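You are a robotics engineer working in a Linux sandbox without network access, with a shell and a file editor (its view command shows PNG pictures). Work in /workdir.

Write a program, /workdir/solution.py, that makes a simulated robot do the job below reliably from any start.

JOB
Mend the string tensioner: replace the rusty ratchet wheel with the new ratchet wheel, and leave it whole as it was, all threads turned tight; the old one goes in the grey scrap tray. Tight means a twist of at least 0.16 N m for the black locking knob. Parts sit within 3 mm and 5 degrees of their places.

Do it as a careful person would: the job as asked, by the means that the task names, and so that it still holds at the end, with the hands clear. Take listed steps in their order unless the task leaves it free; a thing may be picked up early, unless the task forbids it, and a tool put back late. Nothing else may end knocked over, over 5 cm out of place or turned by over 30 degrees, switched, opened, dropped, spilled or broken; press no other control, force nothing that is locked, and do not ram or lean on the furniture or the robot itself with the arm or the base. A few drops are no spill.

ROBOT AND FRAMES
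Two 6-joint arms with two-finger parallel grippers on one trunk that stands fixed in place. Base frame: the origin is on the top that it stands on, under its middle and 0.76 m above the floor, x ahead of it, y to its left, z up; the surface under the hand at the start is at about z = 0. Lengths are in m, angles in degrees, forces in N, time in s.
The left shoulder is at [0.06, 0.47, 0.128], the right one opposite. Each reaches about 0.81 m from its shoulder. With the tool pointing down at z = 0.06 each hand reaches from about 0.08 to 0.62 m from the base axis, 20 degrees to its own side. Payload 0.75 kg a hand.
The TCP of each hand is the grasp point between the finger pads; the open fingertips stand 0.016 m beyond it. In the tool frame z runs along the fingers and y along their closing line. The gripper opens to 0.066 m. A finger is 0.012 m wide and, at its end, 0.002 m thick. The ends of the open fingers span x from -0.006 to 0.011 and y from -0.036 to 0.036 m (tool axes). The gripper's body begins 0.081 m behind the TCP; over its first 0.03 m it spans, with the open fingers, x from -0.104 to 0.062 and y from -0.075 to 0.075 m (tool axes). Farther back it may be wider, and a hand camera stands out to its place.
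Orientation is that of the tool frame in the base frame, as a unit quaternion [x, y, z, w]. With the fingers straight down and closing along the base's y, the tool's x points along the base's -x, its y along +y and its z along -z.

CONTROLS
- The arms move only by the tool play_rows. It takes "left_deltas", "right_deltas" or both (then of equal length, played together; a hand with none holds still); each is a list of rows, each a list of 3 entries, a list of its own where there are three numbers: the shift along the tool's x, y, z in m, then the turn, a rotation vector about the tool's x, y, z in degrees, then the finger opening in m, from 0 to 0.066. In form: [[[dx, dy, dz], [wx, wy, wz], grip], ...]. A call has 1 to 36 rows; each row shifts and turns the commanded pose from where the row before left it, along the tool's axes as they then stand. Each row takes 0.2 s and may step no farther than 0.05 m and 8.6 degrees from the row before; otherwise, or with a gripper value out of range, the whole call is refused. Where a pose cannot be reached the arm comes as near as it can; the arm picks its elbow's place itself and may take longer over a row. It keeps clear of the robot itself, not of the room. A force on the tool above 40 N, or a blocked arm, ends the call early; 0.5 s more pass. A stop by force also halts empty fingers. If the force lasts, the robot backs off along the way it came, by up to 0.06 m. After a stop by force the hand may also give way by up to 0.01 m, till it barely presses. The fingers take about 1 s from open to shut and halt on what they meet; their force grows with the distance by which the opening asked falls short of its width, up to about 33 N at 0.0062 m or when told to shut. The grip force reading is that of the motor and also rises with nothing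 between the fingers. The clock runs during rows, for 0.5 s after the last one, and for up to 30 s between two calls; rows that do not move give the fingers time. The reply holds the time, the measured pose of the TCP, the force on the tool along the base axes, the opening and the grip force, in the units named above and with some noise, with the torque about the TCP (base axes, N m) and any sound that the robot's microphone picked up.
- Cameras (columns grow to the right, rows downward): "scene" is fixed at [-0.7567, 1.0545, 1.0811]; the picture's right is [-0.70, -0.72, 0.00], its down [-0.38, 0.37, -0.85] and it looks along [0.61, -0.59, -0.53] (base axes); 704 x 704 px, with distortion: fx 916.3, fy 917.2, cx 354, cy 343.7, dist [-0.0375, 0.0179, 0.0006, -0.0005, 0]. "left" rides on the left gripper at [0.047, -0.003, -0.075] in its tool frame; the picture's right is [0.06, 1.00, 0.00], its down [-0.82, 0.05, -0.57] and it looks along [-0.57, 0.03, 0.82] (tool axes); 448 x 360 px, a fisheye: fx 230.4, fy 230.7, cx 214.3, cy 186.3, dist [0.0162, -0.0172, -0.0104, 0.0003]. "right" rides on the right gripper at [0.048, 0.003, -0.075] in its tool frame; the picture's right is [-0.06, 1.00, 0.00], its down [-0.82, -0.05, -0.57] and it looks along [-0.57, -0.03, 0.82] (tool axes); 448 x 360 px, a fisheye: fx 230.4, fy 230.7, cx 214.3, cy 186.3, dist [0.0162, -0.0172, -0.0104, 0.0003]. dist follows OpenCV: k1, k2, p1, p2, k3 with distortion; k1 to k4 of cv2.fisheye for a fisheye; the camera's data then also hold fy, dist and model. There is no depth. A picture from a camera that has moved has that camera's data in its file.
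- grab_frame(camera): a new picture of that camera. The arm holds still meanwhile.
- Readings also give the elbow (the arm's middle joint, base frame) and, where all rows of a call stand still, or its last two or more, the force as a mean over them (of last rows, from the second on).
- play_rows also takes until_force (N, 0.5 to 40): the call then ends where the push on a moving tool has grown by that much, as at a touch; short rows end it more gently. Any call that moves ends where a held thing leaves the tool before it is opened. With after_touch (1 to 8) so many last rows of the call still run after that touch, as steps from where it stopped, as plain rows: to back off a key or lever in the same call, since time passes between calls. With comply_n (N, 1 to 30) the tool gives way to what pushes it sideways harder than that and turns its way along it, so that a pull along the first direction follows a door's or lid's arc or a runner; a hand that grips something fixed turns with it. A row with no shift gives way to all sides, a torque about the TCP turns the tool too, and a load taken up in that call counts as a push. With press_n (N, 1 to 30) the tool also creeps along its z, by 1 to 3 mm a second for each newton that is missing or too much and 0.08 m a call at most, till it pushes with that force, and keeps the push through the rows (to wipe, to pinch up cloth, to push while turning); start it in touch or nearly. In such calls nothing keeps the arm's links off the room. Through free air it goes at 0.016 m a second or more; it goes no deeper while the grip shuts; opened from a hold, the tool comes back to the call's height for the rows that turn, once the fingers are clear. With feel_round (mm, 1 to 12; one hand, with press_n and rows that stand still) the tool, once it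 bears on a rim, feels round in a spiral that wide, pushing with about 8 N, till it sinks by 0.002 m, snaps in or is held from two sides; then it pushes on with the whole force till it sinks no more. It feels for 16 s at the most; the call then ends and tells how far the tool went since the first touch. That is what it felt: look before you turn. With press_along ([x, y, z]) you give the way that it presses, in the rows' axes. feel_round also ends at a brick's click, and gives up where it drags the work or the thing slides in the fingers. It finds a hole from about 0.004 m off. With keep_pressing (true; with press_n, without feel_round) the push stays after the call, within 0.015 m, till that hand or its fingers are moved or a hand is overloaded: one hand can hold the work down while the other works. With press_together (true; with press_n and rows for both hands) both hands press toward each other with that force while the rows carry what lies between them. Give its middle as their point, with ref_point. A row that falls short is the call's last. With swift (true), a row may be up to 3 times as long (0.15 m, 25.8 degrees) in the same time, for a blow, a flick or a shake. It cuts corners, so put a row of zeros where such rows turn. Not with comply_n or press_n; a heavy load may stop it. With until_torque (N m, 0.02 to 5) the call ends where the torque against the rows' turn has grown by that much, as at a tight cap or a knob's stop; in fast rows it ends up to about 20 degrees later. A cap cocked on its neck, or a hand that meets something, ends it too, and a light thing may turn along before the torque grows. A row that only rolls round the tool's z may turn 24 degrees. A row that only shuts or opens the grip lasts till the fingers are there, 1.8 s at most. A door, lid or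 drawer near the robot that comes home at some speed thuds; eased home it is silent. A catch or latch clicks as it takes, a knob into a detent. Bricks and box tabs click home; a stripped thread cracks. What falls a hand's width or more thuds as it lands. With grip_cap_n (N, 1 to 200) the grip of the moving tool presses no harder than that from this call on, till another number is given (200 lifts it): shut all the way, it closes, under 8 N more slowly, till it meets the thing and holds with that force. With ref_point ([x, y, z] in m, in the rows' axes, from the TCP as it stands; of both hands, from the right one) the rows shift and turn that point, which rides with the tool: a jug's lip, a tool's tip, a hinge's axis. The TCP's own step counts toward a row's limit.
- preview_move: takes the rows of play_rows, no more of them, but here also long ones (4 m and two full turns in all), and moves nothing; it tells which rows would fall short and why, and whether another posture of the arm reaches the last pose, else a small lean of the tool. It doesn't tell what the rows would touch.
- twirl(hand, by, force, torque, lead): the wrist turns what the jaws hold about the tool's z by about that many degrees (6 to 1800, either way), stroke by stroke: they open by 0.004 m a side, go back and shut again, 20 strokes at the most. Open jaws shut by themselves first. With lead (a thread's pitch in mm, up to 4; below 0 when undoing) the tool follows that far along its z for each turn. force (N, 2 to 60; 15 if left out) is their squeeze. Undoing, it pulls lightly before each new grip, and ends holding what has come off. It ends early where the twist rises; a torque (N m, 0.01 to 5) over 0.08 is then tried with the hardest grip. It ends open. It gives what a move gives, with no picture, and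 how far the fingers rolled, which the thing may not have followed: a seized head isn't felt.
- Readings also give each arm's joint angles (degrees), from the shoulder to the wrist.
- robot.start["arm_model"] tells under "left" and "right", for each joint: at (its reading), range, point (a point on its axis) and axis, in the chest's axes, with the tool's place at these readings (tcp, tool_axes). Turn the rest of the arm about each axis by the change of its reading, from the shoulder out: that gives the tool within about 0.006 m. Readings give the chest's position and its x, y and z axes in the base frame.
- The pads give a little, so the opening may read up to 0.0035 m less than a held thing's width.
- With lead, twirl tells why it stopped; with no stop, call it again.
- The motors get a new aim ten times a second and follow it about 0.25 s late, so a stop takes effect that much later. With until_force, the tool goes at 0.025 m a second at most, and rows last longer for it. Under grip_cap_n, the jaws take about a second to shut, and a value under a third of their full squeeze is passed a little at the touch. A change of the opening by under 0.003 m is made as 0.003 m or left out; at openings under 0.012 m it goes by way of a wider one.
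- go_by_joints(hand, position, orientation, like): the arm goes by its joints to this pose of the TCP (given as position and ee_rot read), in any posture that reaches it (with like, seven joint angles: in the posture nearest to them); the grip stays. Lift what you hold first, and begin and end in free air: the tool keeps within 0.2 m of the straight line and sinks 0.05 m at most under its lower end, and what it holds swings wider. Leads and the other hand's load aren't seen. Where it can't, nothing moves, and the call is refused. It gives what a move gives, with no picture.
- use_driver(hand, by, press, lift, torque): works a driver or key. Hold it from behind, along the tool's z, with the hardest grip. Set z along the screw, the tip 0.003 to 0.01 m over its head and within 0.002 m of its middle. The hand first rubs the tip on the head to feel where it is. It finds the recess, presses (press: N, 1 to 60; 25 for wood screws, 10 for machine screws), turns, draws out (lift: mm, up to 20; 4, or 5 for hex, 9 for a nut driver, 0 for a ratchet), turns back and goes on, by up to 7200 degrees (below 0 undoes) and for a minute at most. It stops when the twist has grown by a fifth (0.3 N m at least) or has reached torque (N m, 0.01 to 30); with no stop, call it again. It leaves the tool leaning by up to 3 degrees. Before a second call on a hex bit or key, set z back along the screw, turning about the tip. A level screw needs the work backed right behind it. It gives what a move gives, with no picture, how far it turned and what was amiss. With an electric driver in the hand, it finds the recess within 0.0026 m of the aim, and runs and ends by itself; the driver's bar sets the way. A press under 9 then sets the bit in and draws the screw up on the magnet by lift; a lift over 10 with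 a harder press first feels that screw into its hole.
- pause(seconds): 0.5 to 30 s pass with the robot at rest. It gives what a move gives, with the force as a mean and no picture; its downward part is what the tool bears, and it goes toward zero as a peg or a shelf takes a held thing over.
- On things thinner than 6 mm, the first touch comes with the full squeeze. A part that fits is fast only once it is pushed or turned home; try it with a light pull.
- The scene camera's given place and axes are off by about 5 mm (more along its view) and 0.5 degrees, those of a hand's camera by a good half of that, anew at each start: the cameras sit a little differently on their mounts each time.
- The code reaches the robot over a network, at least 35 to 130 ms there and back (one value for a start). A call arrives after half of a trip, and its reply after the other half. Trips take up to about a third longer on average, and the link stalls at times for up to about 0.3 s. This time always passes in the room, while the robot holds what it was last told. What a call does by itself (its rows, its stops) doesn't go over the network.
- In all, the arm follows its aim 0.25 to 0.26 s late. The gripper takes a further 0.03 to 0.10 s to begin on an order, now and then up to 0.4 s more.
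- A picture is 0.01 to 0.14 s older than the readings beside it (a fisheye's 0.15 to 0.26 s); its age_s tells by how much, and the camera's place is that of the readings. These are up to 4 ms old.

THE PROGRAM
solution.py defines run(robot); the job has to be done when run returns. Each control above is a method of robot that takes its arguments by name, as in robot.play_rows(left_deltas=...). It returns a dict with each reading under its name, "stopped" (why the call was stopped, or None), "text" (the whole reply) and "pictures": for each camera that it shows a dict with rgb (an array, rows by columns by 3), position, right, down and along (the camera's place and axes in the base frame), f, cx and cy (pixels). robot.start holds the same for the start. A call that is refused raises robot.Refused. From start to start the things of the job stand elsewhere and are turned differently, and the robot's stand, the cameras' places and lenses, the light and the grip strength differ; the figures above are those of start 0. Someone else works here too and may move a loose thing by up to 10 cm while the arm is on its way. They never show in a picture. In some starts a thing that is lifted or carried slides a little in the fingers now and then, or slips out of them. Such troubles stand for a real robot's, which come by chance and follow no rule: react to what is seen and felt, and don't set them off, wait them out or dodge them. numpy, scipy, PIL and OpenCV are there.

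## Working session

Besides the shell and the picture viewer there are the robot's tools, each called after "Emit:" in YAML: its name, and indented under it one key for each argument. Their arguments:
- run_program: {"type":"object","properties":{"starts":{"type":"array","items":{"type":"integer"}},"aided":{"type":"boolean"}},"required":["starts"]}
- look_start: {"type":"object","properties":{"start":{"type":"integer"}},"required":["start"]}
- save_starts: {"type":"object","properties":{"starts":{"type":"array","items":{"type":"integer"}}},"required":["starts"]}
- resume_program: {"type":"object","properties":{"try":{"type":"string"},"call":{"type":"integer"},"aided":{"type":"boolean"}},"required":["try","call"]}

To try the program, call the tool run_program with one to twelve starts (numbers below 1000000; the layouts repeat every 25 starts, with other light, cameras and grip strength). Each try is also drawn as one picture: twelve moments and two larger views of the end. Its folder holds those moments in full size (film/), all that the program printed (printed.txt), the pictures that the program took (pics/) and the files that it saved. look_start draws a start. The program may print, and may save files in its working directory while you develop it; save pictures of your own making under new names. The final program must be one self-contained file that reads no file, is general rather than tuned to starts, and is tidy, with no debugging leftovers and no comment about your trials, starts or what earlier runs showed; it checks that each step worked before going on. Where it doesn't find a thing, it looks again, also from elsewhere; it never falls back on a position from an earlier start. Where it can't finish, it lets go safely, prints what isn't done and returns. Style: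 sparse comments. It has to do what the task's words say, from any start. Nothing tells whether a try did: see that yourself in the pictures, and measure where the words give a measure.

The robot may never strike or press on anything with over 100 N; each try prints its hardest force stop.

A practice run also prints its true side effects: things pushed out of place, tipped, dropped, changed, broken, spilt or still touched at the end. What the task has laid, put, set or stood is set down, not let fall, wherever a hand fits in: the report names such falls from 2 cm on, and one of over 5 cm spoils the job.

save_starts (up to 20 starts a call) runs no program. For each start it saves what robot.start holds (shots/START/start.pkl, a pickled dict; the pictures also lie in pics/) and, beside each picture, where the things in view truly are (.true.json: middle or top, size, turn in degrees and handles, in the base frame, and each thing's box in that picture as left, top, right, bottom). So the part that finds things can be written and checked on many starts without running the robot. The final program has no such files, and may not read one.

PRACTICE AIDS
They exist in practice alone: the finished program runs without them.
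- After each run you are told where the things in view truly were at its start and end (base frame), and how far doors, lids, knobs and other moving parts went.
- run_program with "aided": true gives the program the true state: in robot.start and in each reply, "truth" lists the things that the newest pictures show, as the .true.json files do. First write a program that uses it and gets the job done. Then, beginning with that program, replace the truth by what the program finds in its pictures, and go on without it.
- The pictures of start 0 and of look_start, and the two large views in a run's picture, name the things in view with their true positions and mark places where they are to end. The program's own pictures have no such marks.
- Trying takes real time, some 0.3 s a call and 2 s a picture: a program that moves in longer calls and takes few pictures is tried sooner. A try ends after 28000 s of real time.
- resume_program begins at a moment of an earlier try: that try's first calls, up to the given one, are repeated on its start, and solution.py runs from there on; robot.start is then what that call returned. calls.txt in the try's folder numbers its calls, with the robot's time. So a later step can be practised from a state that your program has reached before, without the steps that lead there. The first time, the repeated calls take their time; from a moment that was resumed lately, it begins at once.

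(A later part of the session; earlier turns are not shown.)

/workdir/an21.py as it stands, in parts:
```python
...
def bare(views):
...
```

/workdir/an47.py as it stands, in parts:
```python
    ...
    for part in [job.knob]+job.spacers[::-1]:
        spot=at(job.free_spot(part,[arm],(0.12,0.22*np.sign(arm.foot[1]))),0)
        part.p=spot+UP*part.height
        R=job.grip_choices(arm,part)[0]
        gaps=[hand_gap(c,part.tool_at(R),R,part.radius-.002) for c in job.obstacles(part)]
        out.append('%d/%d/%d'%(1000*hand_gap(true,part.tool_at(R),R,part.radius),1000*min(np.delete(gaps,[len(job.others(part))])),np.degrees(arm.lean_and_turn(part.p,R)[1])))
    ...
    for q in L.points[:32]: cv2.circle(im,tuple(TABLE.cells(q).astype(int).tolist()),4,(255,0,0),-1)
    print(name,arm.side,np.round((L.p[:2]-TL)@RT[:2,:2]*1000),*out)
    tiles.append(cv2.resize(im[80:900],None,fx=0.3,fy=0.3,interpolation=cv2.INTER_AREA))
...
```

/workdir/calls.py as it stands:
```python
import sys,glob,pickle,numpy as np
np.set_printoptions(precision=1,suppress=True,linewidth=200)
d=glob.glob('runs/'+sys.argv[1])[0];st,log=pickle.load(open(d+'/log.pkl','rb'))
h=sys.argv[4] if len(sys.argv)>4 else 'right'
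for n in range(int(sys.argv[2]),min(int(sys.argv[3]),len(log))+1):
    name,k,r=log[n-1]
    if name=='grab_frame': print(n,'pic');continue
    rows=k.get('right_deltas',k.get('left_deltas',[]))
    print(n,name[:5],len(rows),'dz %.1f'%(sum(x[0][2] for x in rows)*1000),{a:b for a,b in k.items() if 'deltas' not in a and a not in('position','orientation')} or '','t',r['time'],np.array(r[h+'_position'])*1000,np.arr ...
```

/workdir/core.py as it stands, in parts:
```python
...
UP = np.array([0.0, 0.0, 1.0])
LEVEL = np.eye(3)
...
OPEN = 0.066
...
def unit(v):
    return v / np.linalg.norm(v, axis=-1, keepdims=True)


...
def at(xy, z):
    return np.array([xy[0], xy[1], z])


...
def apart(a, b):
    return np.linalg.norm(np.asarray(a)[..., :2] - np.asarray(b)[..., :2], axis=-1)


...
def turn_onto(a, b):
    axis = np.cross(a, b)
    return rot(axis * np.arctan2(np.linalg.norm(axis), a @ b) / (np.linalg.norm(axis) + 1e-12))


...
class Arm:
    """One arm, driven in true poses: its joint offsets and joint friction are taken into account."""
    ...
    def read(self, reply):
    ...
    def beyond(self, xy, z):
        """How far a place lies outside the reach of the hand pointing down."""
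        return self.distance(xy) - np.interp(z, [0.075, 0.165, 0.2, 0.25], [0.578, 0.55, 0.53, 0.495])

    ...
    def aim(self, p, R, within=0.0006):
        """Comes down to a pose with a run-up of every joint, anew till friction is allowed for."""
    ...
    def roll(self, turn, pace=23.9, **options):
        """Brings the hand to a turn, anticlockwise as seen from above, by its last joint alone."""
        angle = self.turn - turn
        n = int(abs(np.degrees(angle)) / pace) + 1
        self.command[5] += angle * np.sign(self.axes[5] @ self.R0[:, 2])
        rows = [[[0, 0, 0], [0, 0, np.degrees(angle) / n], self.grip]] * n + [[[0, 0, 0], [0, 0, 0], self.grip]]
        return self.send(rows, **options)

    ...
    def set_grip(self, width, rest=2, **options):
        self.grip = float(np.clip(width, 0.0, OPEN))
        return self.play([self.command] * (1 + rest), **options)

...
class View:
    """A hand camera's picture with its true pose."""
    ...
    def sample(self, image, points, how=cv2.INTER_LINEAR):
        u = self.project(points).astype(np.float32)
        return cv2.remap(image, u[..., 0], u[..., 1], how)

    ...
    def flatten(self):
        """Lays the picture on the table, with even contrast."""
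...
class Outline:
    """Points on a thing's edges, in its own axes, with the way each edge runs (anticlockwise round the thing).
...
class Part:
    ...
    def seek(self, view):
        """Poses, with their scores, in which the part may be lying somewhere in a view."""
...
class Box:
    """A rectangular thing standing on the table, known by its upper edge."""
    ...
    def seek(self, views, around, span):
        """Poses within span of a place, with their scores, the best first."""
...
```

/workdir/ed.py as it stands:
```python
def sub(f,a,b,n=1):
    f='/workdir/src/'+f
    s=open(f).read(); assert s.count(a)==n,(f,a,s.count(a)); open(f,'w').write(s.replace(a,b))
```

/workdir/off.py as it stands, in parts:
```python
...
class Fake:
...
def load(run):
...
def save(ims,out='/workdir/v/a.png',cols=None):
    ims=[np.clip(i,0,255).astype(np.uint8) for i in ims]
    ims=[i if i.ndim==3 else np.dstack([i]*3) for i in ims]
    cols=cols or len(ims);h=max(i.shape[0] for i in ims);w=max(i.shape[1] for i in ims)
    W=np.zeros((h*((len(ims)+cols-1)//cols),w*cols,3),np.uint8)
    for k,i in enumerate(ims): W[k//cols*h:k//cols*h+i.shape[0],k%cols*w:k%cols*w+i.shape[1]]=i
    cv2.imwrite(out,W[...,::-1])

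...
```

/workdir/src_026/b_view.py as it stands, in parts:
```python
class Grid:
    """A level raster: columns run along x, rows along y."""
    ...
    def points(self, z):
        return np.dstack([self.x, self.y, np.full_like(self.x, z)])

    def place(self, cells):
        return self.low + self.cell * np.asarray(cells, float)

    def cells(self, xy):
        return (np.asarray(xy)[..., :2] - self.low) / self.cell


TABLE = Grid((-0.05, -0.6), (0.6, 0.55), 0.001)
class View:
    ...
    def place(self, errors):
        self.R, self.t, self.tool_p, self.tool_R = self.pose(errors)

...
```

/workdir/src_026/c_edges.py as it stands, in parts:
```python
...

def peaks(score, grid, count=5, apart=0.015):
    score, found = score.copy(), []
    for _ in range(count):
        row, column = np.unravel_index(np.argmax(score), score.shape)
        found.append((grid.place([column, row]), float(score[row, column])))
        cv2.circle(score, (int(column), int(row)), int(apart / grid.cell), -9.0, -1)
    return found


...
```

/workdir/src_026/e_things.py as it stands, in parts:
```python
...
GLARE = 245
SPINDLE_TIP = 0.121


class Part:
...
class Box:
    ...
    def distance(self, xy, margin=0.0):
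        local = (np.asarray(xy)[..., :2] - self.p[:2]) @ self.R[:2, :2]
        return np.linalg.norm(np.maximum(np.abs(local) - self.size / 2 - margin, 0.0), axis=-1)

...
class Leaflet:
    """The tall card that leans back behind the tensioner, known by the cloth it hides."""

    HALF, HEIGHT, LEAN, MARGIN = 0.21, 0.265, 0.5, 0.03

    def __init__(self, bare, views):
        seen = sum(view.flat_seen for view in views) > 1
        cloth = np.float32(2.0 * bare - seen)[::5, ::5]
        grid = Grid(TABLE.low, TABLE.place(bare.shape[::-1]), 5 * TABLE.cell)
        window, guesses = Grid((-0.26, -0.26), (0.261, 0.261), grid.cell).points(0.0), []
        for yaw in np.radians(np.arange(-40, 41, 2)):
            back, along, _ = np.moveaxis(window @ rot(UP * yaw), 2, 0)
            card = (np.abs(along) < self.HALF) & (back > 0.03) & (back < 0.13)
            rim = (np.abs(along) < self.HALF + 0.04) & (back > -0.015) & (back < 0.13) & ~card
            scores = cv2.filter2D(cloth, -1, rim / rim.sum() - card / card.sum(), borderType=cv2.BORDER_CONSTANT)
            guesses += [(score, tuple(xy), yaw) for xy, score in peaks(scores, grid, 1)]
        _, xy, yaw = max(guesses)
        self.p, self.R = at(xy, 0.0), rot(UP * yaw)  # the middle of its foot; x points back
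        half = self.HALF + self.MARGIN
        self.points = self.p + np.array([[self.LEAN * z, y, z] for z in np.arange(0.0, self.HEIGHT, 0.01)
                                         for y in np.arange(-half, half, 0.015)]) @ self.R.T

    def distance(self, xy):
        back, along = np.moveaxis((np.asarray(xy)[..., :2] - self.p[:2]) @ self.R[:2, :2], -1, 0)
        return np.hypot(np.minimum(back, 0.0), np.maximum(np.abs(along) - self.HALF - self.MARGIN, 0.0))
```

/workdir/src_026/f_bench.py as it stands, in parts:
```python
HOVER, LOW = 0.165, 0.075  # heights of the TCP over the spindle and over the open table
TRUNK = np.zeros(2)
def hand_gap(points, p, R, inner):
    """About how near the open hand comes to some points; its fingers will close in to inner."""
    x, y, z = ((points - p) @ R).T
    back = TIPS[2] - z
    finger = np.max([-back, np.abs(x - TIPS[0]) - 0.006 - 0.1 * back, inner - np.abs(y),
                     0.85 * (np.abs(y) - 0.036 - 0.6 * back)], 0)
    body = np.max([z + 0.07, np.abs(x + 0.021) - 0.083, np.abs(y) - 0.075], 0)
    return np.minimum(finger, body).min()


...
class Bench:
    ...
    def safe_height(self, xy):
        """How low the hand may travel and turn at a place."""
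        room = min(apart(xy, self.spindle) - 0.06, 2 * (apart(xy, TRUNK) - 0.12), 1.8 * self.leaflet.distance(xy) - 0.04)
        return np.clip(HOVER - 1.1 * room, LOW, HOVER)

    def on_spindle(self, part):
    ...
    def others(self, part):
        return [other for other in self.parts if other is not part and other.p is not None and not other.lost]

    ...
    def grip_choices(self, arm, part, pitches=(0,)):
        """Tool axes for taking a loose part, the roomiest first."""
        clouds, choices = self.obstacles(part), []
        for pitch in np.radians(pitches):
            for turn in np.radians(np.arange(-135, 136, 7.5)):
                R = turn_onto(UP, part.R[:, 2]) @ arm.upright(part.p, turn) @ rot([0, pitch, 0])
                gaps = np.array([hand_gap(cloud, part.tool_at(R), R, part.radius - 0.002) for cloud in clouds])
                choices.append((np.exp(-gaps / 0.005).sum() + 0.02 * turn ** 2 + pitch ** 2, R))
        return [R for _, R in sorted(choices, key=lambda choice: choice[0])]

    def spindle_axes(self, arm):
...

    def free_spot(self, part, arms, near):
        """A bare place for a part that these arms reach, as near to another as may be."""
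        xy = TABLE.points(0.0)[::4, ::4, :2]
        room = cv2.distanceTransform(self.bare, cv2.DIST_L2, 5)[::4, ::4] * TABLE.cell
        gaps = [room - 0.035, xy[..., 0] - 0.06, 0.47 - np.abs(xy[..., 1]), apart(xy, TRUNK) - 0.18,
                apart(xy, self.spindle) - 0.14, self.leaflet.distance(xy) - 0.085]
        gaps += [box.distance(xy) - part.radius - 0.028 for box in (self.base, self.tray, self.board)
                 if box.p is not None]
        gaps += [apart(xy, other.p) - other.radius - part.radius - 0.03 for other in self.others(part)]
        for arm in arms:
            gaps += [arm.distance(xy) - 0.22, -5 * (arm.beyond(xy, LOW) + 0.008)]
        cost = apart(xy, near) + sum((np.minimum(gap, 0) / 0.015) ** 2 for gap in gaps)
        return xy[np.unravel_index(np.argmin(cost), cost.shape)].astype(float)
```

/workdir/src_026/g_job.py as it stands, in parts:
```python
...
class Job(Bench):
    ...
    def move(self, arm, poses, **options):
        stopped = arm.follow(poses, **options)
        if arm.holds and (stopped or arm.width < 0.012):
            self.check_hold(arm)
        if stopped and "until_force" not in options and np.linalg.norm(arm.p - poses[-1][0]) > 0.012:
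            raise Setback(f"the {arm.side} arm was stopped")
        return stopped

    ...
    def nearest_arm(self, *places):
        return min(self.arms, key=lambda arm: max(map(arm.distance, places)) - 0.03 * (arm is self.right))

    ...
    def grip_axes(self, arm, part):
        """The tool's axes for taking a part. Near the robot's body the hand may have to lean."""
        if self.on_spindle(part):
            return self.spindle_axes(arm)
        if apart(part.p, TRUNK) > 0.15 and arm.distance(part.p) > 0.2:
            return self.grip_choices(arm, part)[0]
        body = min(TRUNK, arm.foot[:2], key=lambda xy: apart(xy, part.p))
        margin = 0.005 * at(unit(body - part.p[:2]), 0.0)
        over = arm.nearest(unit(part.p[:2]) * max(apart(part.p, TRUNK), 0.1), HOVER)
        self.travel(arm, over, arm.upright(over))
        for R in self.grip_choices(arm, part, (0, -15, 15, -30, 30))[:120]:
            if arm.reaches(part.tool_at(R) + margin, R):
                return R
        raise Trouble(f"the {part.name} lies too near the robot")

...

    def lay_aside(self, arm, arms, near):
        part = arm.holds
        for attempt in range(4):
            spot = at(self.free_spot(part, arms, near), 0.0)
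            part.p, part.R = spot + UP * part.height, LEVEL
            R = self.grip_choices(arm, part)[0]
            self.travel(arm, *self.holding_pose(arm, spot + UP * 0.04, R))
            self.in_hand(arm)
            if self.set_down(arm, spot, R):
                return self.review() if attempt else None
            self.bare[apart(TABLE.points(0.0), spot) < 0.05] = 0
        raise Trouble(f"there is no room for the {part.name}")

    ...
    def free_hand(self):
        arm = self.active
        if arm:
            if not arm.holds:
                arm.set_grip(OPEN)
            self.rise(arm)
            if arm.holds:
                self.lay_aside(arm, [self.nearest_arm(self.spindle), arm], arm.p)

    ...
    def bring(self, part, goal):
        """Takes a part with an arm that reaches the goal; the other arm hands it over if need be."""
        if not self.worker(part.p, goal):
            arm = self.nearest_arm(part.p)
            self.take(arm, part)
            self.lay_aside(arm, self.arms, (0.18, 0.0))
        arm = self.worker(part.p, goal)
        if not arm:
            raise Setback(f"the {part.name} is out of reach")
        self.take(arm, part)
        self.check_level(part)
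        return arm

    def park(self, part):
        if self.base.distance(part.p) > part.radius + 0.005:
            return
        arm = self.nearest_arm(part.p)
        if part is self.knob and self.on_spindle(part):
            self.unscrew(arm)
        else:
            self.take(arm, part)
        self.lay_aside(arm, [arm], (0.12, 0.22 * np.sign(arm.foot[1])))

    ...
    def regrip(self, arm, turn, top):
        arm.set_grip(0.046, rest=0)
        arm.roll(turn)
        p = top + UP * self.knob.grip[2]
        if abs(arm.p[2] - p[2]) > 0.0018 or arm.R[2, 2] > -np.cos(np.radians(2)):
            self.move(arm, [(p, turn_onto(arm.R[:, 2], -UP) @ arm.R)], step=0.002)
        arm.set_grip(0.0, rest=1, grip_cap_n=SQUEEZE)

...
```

```bash
cd /workdir && awk '$1>=185 && $1<=222' runs/027_start90/notes.txt | cut -c1-150; python3 calls.py 027_start90 205 213 left | cut -c1-170; echo; awk '$1>=118 && $1<=135 || $1>=205 && $1<=245' runs/027_start76/notes.txt | cut -c1-150
```

```text
187   330 send in row 8 (e force on the tool changed  [361.3 277.7 26.7] F [0. 1. 6.]
190   334 send in row 4 (e force on the tool changed  [361.9 277.0 26.4] F [-1.  1.  8.]
193   337 send in row 4 (e force on the tool changed  [362.0 276.6 26.6] F [0. 0. 8.]
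194   339 lower False off [2.3 -2.0 8.1] F [-1.  0.  8.]
198   344 in_hand brass dru [411.6 161.7 55.3] held [2.3 0.2 0.0] tilt [7.6 0.2] w 47.6 F [ 1. -0.  2.] q 0.67 T[402.0 167.0 48.0] t7
201   349 send in row 10 he force on the tool changed [417.7 166.0 16.8] F [-1. -1.  6.]
202   350 lower True off [-1.1 -1.1 1.0] F [-0.  0.  7.]
205   354 refit brass dru [412.8 162.0 15.1] tilt [0.0 0.0] moved 1.5 q 0.66 T[402.0 167.0 7.0] t0
211   365 confirm new ratch [155.6 268.3 20.2] True q 0.59 T[143.0 269.0 13.0] t14
217   374 confirm brass dru [412.8 162.0 15.1] True q 0.64 T[402.0 167.0 7.0] t0
205 pic
206 play_ 27 dz 6.9  t 359.6 [140.5 271.3  82.7] [ 4.2 -6.  -2.2] w 66.0 
207 go_by 0 dz 0.0 {'hand': 'left', 'like': [64.7, -19.7, 0.0, 139.4, 4.0, 60.8, -35.9]} t 360.4 [140.3 271.6  82.5] [ 4.3 -6.9 -0.8] w 66.0 
208 pic
209 play_ 17 dz -0.1  t 364.4 [140.7 271.1  82.7] [ 1.5 -3.5 -1.7] w 66.0 
210 go_by 0 dz 0.0 {'hand': 'left', 'like': [64.5, -19.9, 0.0, 139.6, 4.2, 60.5, 43.3]} t 365.3 [141.  271.3  82.7] [ 0.5 -3.9  0.3] w 66.0 
211 pic
212 play_ 14 dz -4.6  t 368.7 [401.5 169.6  79.2] [-9.1  6.7 -1.1] w 66.0 
213 go_by 0 dz 0.0 {'hand': 'left', 'like': [39.6, 23.5, 0.0, 86.1, 4.3, 71.1, -37.8]} t 369.5 [401.7 169.5  79.2] [-8.4  7.5  0.6] w 66.0 

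120   225 refit white nyl [182.1 -43.0 89.6] tilt [0.0 0.0] moved 0.3 q 0.89 T[190.0 -49.0 81.0] t0
120   225 reach_round right [1.2 0.7 0.0] pitch -0
127   240 in_hand white nyl [326.7 -356.8 56.6] held [0.1 0.2 -1.2] tilt [1.0 0.1] w 24.3 F [2. 0. 3.] q 0.70 T[330.0 -365.0 48.0] t0
129   244 lower True off [2.6 1.3 1.4] F [ 2. -0.  6.]
132   248 refit white nyl [328.5 -353.6 17.5] tilt [0.0 0.0] moved 1.4 q 0.78 T[331.0 -362.0 8.0] t0
132   248 persist ===== 3 white nylon collar T[331.0 -362.0 8.0] t0
207   374 in_hand new ratch [180.3 -43.2 163.7] held [1.5 0.3 -0.2] tilt [5.3 -0.0] w 49.9 F [  4. -14.   3.] q 0.60 T[188.0 -49.0 156.0] t2
211   384 aim off [0.2 -0.1 1.2]
213   387 in_hand new ratch [183.1 -42.7 122.3] held [1.4 0.3 -0.2] tilt [3.7 -0.1] w 49.9 F [  4. -23.   3.] q 0.61 T[191.0 -48.0 115.0] t3
215   389 send in row 6 (e force on the tool changed  [181.2 -46.5 124.9] F [0. 1. 8.]
218   393 send in row 3 (e force on the tool changed  [180.7 -46.4 124.7] F [-0.  1.  6.]
221   396 send in row 3 (e force on the tool changed  [180.3 -46.6 124.7] F [-0. -1.  6.]
222   398 lower False off [-1.4 1.1 78.6] F [ 1. -3.  9.]
222   398 !! mount the new ratchet wheel jams on the spindle q 0.61
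226   403 in_hand new ratch [157.4 93.2 51.1] held [1.6 0.3 -0.4] tilt [6.2 -0.1] w 49.9 F [-0. -2.  2.] q 0.62 T[168.0 89.0 44.0] t1
229   407 send in row 3 (e force on the tool changed  [156.3 89.2 32.6] F [ 0. -0.  1.]
232   410 send in row 6 (e force on the tool changed  [157.5 86.9 18.7] F [ 0. -1.  6.]
233   412 lower True off [-0.0 -0.2 1.9] F [0. 0. 5.]
236   415 refit new ratch [158.6 92.5 14.2] tilt [0.0 0.0] moved 1.9 q 0.64 T[169.0 88.0 8.0] t0
236   415 recover ok
239   417 refit new ratch [158.7 92.1 13.9] tilt [0.0 0.0] moved 0.5 q 0.62 T[169.0 88.0 8.0] t0
241   421 lower True off [-0.0 1.1 -1.4] F [ 1. -2.  8.]
242   421 refit new ratch [158.6 92.6 15.3] tilt [0.0 0.0] moved 1.5 q 0.56 T[169.0 88.0 8.0] t0
244   426 lower True off [-0.0 1.6 -3.4] F [ 1. -2.  4.]
245   426 refit new ratch [158.6 92.8 15.4] tilt [0.0 0.0] moved 0.2 q 0.57 T[169.0 88.0 8.0] t0
245   426 reach_round left [-0.8 -0.8 -2.6] pitch -0
```

```bash
cd /workdir && python3 - <<'E'
from ed import sub
s=open('src/e_things.py').read()
s=s[:s.index('    def distance(self, xy):\n        back, along')]+'''    def headroom(self, xy):
        """How high the TCP has to be at a place for the hand to turn all round clear of the card."""
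        back, along = np.moveaxis((np.asarray(xy)[..., :2] - self.p[:2]) @ self.R[:2, :2], -1, 0)
        aside = np.clip(np.abs(along) - self.HALF - self.MARGIN, 0.0, SWING)
        height = np.minimum((back + np.sqrt(SWING ** 2 - aside ** 2)) / self.LEAN, self.HEIGHT)
        return np.minimum(height - BODY, 8 * (SWING - aside))
'''
s=s.replace("SPINDLE_TIP = 0.121\n","SPINDLE_TIP = 0.121\nBODY, SWING = 0.07, 0.135  # how far behind the TCP the gripper's body begins, and how wide it swings\n")
s=s.replace("0.21, 0.265, 0.5, 0.03","0.21, 0.265, 0.5, 0.02")
open('src/e_things.py','w').write(s)
sub('f_bench.py','''        room = min(apart(xy, self.spindle) - 0.06, 2 * (apart(xy, TRUNK) - 0.12), 1.8 * self.leaflet.distance(xy) - 0.04)
        return np.clip(HOVER - 1.1 * room, LOW, HOVER)
''','''        room = min(apart(xy, self.spindle) - 0.06, 2 * (apart(xy, TRUNK) - 0.12))
        return max(np.clip(HOVER - 1.1 * room, LOW, HOVER), self.leaflet.headroom(xy))
''')
sub('f_bench.py','z + 0.07, np.abs','z + BODY, np.abs')
sub('f_bench.py','''"""Tool axes for taking a loose part, the roomiest first."""''','''"""Tool axes for taking a loose part, and how cramped the hand is in them; the roomiest first."""''')
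sub('f_bench.py','''                choices.append((np.exp(-gaps / 0.005).sum() + 0.02 * turn ** 2 + pitch ** 2, R))
        return [R for _, R in sorted(choices, key=lambda choice: choice[0])]
''','''                choices.append((R, np.exp(-gaps / 0.005).sum() + 0.02 * turn ** 2 + pitch ** 2))
        return sorted(choices, key=lambda choice: choice[1])
''')
s=open('src/f_bench.py').read()
s=s[:s.index('    def free_spot')]+'''    def free_spot(self, part, arms, near):
        """A bare place for a part that these arms reach, as near to another as may be, and the first arm's axes."""
        grid = TABLE.coarser(4)
        xy = grid.points(0.0)[..., :2]
        room = cv2.distanceTransform(self.bare, cv2.DIST_L2, 5)[::4, ::4] * TABLE.cell
        gaps = [room - 0.035, grid.x - 0.06, 0.47 - np.abs(grid.y), apart(xy, TRUNK) - 0.175,
                apart(xy, self.spindle) - 0.125, (0.04 - self.leaflet.headroom(xy)) / 2]
        gaps += [box.distance(xy) - part.radius - 0.025 for box in (self.base, self.tray, self.board)
                 if box.p is not None]
        gaps += [apart(xy, other.p) - other.radius - part.radius - 0.027 for other in self.others(part)]
        for arm in arms:
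            gaps += [arm.distance(xy) - 0.22, -5 * (arm.beyond(xy, LOW) + 0.008)]
        cost = apart(xy, near) + sum((np.minimum(gap, 0) / 0.015) ** 2 for gap in gaps)
        choices = []
        for spot, score in peaks(-cost, grid, 20):
            part.p, part.R = at(spot, part.height), LEVEL
            R, cramp = self.grip_choices(arms[0], part)[0]
            choices.append((2 * cramp - score, at(spot, 0.0), R))
        return min(choices, key=lambda choice: choice[0])[1:]
'''
open('src/f_bench.py','w').write(s)
sub('c_edges.py','''def peaks(score, grid, count=5, apart=0.015):''','''def peaks(score, grid, count=5, spacing=0.015):''')
sub('c_edges.py','''int(apart / grid.cell), -9.0, -1)''','''int(spacing / grid.cell), -1e9, -1)''')
sub('b_view.py','''    def cells(self, xy):
        return (np.asarray(xy)[..., :2] - self.low) / self.cell
''','''    def coarser(self, times):
        return Grid(self.low, self.place(np.subtract(self.x.shape[::-1], 0.5)), times * self.cell)

    def cells(self, xy):  #DEV
        return (np.asarray(xy)[..., :2] - self.low) / self.cell  #DEV
''')
sub('e_things.py','''        grid = Grid(TABLE.low, TABLE.place(bare.shape[::-1]), 5 * TABLE.cell)
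''','''        grid = TABLE.coarser(5)
''')
sub('g_job.py','''            return self.grip_choices(arm, part)[0]
''','''            return self.grip_choices(arm, part)[0][0]
''')
sub('g_job.py','for R in self.grip_choices(arm, part, (0','for R, _ in self.grip_choices(arm, part, (0')
sub('g_job.py','''    def lay_aside(self, arm, arms, near):
        part = arm.holds
        for attempt in range(4):
            spot = at(self.free_spot(part, arms, near), 0.0)
            part.p, part.R = spot + UP * part.height, LEVEL
            R = self.grip_choices(arm, part)[0]
''','''    def lay_aside(self, arm, near, also=None):
        """Sets the held part down where this arm, and also another, can take it up again."""
        part = arm.holds
        for attempt in range(4):
            spot, R = self.free_spot(part, [arm, also or arm], near)
            part.p = spot + UP * part.height
''')
sub('g_job.py','self.lay_aside(arm, [self.nearest_arm(self.spindle), arm], arm.p)','self.lay_aside(arm, arm.p, self.nearest_arm(self.spindle))')
sub('g_job.py','self.lay_aside(arm, self.arms, (0.18, 0.0))','self.lay_aside(arm, (0.18, 0.0), self.left if arm is self.right else self.right)')
sub('g_job.py','self.lay_aside(arm, [arm], (0.12, 0.22 * np.sign(arm.foot[1])))','self.lay_aside(arm, (0.12, 0.22 * np.sign(arm.foot[1])))')
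sub('g_job.py','''        if abs(arm.p[2] - p[2]) > 0.0018 or arm.R[2, 2] > -np.cos(np.radians(2)):
            self.move(arm, [(p, turn_onto(arm.R[:, 2], -UP) @ arm.R)], step=0.002)
''','''        if not -0.0045 < arm.p[2] - p[2] < 0.0035 or apart(arm.p, p) > 0.003 or arm.R[2, 2] > -np.cos(np.radians(2.5)):
            arm.set_grip(OPEN, rest=0)
            arm.aim(p, turn_onto(arm.R[:, 2], -UP) @ arm.R, within=0.001)
''')
E
sed -i 's/for arm in arms:\n            gaps/XX/' src/f_bench.py; python3 - <<'E'
import sys; sys.path.insert(0,'/workdir')
from ed import sub
sub('g_job.py','self.free_spot(part, [arm, also or arm], near)','self.free_spot(part, [arm] if also in (None, arm) else [arm, also], near)')
s=open('/workdir/an47.py').read()
s=s.replace("spot=at(job.free_spot(part,[arm],(0.12,0.22*np.sign(arm.foot[1]))),0)","t0=time.time(); spot,R=job.free_spot(part,[arm],(0.12,0.22*np.sign(arm.foot[1]))); dt=time.time()-t0").replace("        R=job.grip_choices(arm,part)[0]\n","").replace("@RT[:2,:2]*1000),*out)","@RT[:2,:2]*1000),*out,'%.1f'%dt)")
open('/workdir/an47.py','w').write(s)
E
./mk.sh tj; python3 an47.py
```

```text
022_start1 right [-5.  5.] 97/37/0 35/26/30 74/16/-7 58/31/-22 44/24/0 0.4
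022_start10 right [ 1. -3.] 147/47/-7 201/34/14 106/32/-45 204/20/104 104/34/7 0.4
022_start12 right [-1. -1.] 81/19/-14 46/33/-7 168/23/75 26/26/-22 18/10/67 0.4
022_start13 right [-1. -5.] 188/44/-7 113/26/-7 197/26/-37 108/28/-37 97/30/45 0.4
022_start14 left [ 2. -3.] 152/31/7 175/28/22 220/29/-67 140/30/0 73/38/0 0.4
022_start16 right [-5. -5.] 87/31/14 25/25/7 109/16/-22 35/31/-7 15/10/37 0.4
022_start18 right [-1. -5.] 260/46/7 127/38/14 225/20/14 73/31/7 22/26/-45 0.4
022_start19 left [ -0. -15.] 145/41/0 139/41/7 233/25/67 123/32/-14 36/35/22 0.4
022_start20 right [ 1. 31.] 186/59/0 261/34/14 121/23/-22 127/31/30 112/24/-14 0.4
022_start21 right [ 9. -7.] 164/49/0 216/33/22 105/27/45 128/27/-7 141/26/-45 0.4
022_start6 right [-4. 30.] 162/46/0 125/30/-52 185/25/45 106/29/37 22/22/15 0.4
022_start7 right [ 3. -7.] 144/34/-7 199/23/22 135/25/45 38/27/67 111/33/0 0.4
023_start23 right [ -3. -18.] 204/46/0 242/30/15 175/26/45 149/29/-45 85/30/15 0.4
023_start25 right [ 6. -8.] 180/60/0 122/33/-22 209/19/37 144/26/37 49/26/37 0.4
023_start27 right [ -3. -14.] 109/31/37 136/17/30 74/18/-59 76/42/0 23/21/-75 0.4
023_start28 left [-2. -2.] 278/28/37 266/24/-29 237/29/-7 85/32/29 155/38/0 0.4
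023_start29 left [ 4. -2.] 179/30/0 246/38/-22 150/20/67 177/27/0 50/23/-37 0.4
023_start33 right [-2.  3.] 149/41/14 94/25/59 44/16/14 38/32/-7 47/31/-15 0.4
023_start34 right [ 4. 23.] 187/55/0 247/32/14 175/26/45 116/25/-22 126/25/45 0.4
023_start40 left [-13. -27.] 59/28/7 133/29/29 25/27/22 104/37/15 12/30/22 0.4
023_start47 right [-3. 13.] 92/23/52 69/30/0 51/44/-7 43/26/112 35/30/7 0.4
023_start55 right [  8. -12.] 204/57/0 226/29/14 124/36/29 122/27/-22 44/27/0 0.4
024_start74 right [ -4. -12.] 161/32/-22 111/28/-37 28/28/37 209/21/67 24/24/45 0.4
026_start86 right [-3. -0.] 184/39/0 121/27/-14 83/28/37 45/26/14 49/27/7 0.5
```

View /workdir/v/a.png

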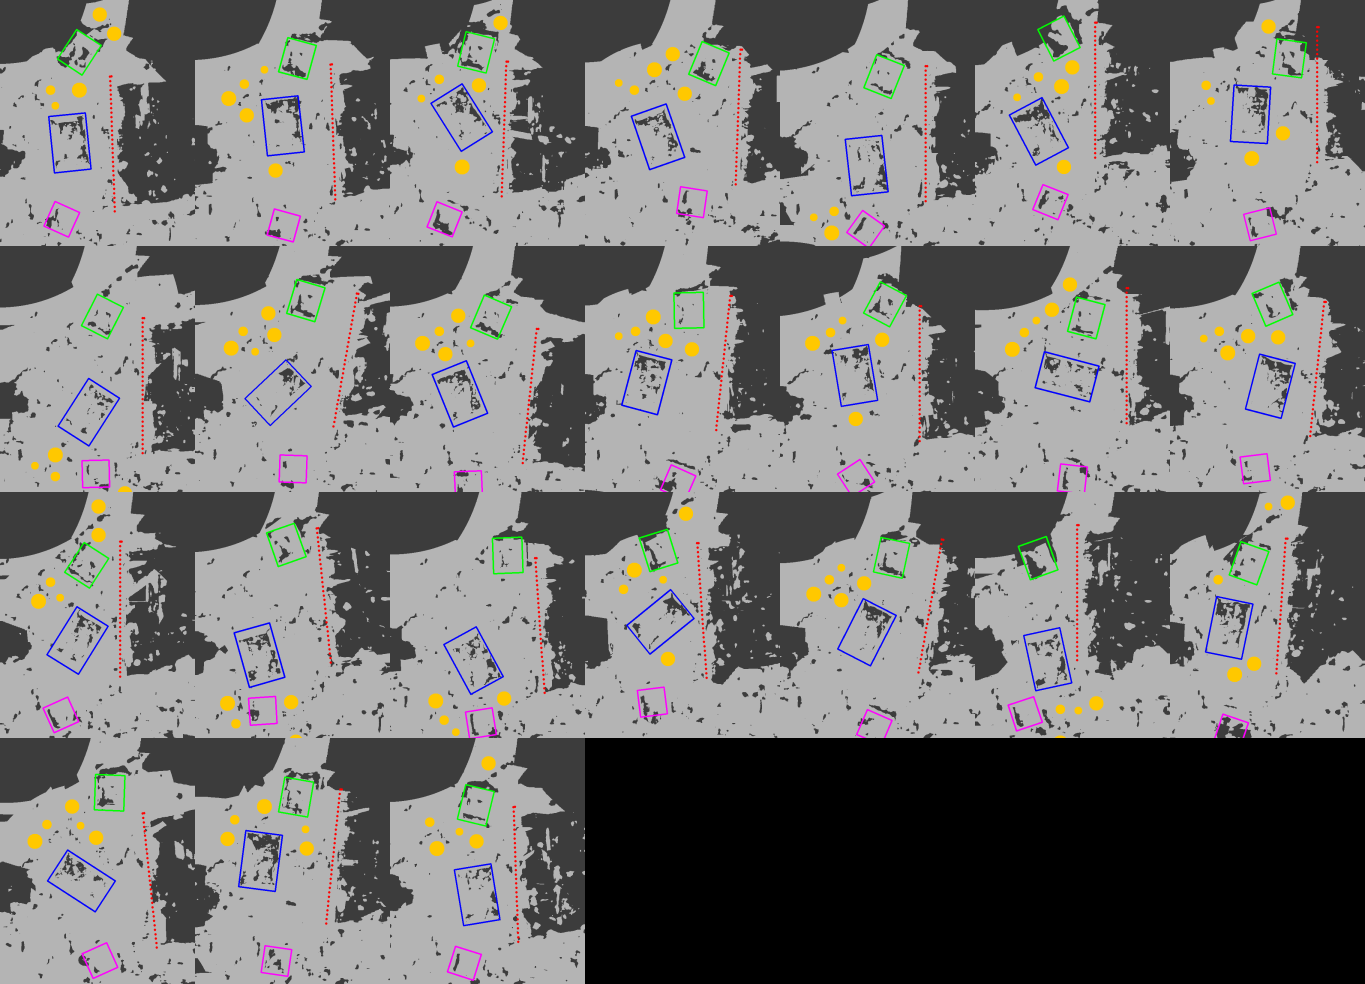

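```bash
cd /workdir && cat >> off.py <<'E'

def survey_of(run):
    d=glob.glob(f'/workdir/runs/{run}')[0]
    f=sorted(glob.glob(d+'/state_*.pkl'))
    S=pickle.load(open(f[0],'rb')); n0=int(f[0][-7:-4])
    st,log=pickle.load(open(d+'/log.pkl','rb')); log=log[:n0]
    arms={h:Arm(Fake(st),h) for h in ('left','right')}
    for h in arms: arms[h].errors=S['errors'][h]
    V=[];T={}
    for name,k,r in log:
        for x in r.get('truth',[]) or []: T[x['name']]=x
        if 'time' in r:
            for a in arms.values(): a.read(r)
        if name=='grab_frame' and k['camera']!='scene': V.append(View(r['pictures'][k['camera']],arms[k['camera']]))
    return S,V[:18],T
E
cat > an50.py <<'E'
from off import *
ims=[]
def agree(views,win):
    mean=lambda im: cv2.blur(im,(win,win))
    flats=[cv2.GaussianBlur(v.flat.astype(np.float32)-128,(0,0),1.0) for v in views]
    flats=[f/np.sqrt(mean(f*f)+30) for f in flats]
    tot=0;n=0
    for i,a in enumerate(views):
        for j,b in enumerate(views[:i]):
            if apart(a.t,b.t)>0.06:
                w=(a.flat_seen&b.flat_seen); tot=tot+w*mean(flats[i]*flats[j]); n=n+w
    return tot/np.maximum(n,1),n
for run in ('027_start90','026_start78','027_start94'):
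    S,V,T=survey_of(run); L=[v for v in V if v.arm.side=='left']
    for v in L: v.flatten()
    print(T.get('green-grip racket'))
    sl=np.s_[600:1150,50:600]
    a,n=agree(L,15)
    for im in (L[0].sample(L[0].rgb,TABLE.points(0.)),S['bare']*200,a*255): ims.append(cv2.resize(np.float32(im[sl]),None,fx=0.75,fy=0.75,interpolation=cv2.INTER_AREA))
save(ims,cols=3)
E
python3 an50.py
```

```text
{'name': 'green-grip racket', 'centre': [0.549, 0.344, 0.011], 'size': [0.2, 0.669, 0.032], 'yaw': 86.0, 'tilt': 1, 'foot_top_z': [-0.011, 0.032]}
{'name': 'green-grip racket', 'centre': [0.649, 0.345, 0.011], 'size': [0.2, 0.669, 0.032], 'yaw': 86.0, 'tilt': 1, 'foot_top_z': [-0.011, 0.032]}
None
```

View /workdir/v/a.png

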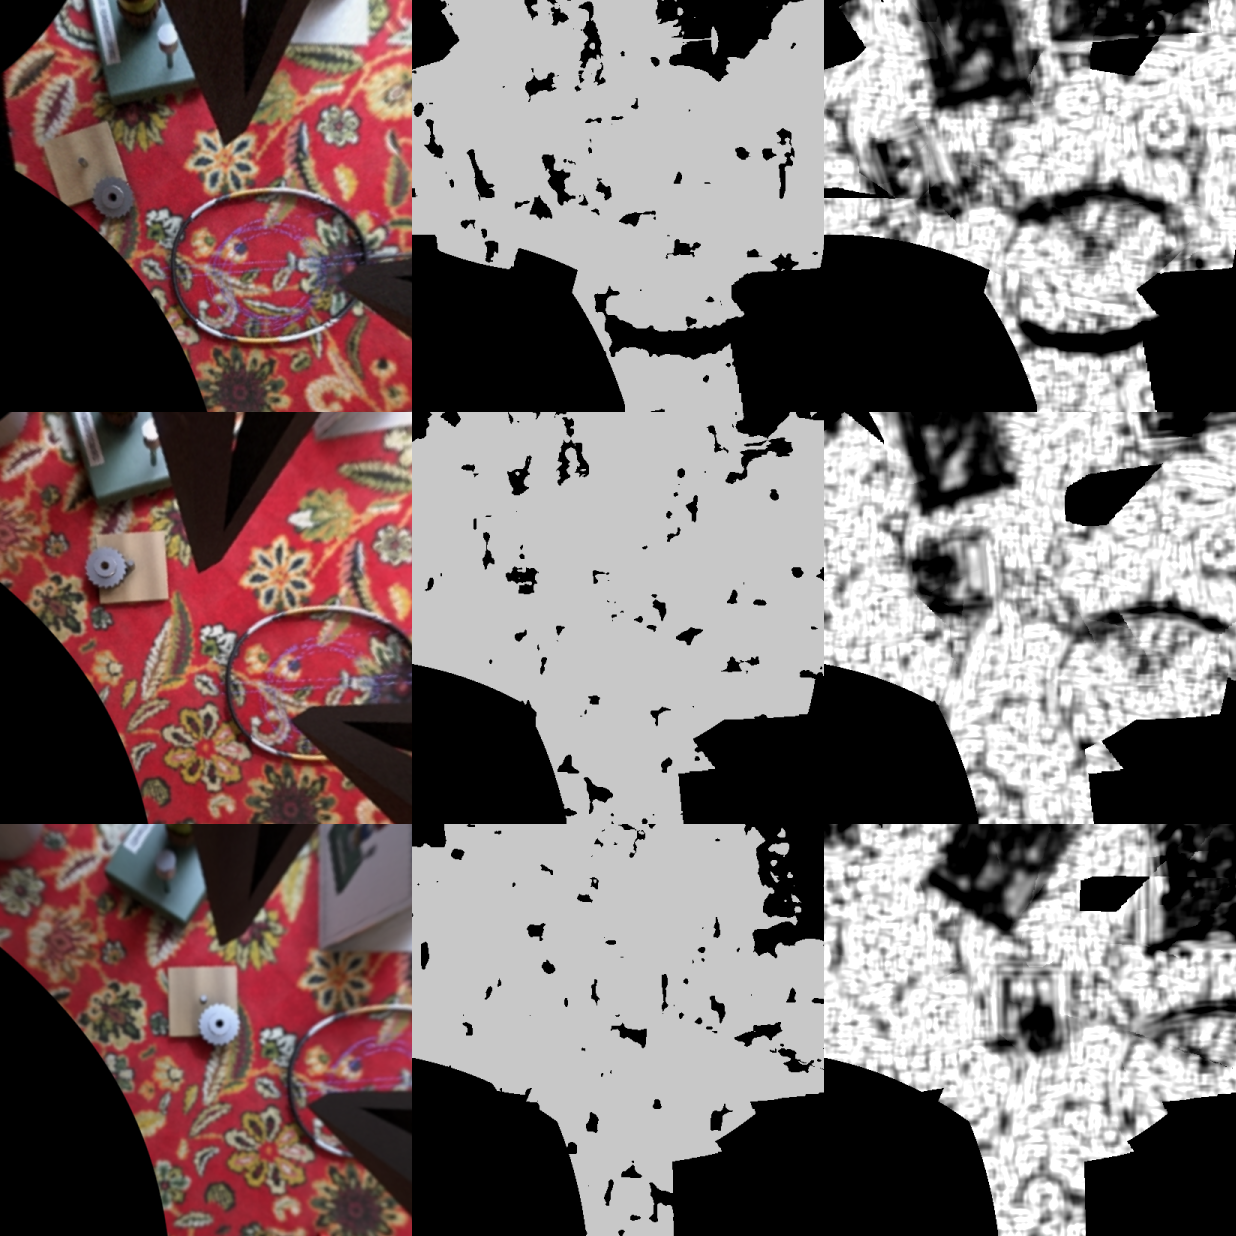

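```bash
cd /workdir && cat > an51.py <<'E'
from off import *
def oval(length,width,e):
    a=np.linspace(0,2*np.pi,160,endpoint=False)
    c=np.c_[np.cos(a),np.sin(a),0*a]
    P=c/((np.abs(c)**e).sum(1,keepdims=True))**(1/e)*[length/2,width/2,0]
    return Outline(P,unit(np.roll(P,-1,0)-np.roll(P,1,0)))
DD=[]
for run in ('027_start90','026_start78','027_start94','027_start92'):
    S,V,T=survey_of(run); L=[v for v in V if v.arm.side=='left']; DD.append(L)
    b=Box('r',0.25,0.2,0.012,0,0.01); b.outline=b.edge=oval(0.25,0.198,2.2)
    t=time.time(); r=b.seek(L,np.array([0.4,0.3]),0.2)
    print(run,[(np.round(p[:2],3).tolist(),round(float(np.degrees(np.arctan2(R[1,0],R[0,0])))),round(float(s),2)) for p,R,s in r[:4]],'%.1f'%(time.time()-t)); L.append(r[0])
ims=[]
for L in DD[:2]:
    p,R,_=L[-1]
    g=Grid(p[:2]-0.15,p[:2]+0.15,0.0005); im=L[0].sample(L[0].rgb,g.points(0.012))
    for q in g.cells(p+b.edge.points@R.T): cv2.circle(im,(int(q[0]),int(q[1])),1,(0,255,0),-1)
    ims.append(im)
save(ims)
E
python3 an51.py
```

```text
027_start90 [([0.355, 0.353], -6, 0.63), ([0.355, 0.353], 174, 0.62), ([0.355, 0.351], 0, 0.61), ([0.355, 0.355], 171, 0.52)] 1.2
026_start78 [([0.426, 0.365], 1, 0.66), ([0.426, 0.365], 0, 0.66), ([0.426, 0.361], 175, 0.66), ([0.426, 0.361], 174, 0.66)] 1.1
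027_start94 [([0.507, 0.348], 178, 0.67), ([0.507, 0.344], 171, 0.61), ([0.506, 0.347], 9, 0.59), ([0.491, 0.369], 59, 0.52)] 1.1
027_start92 [([0.562, 0.287], 177, 0.7), ([0.561, 0.283], 171, 0.67), ([0.56, 0.284], 3, 0.61), ([0.56, 0.285], 7, 0.58)] 1.1
```

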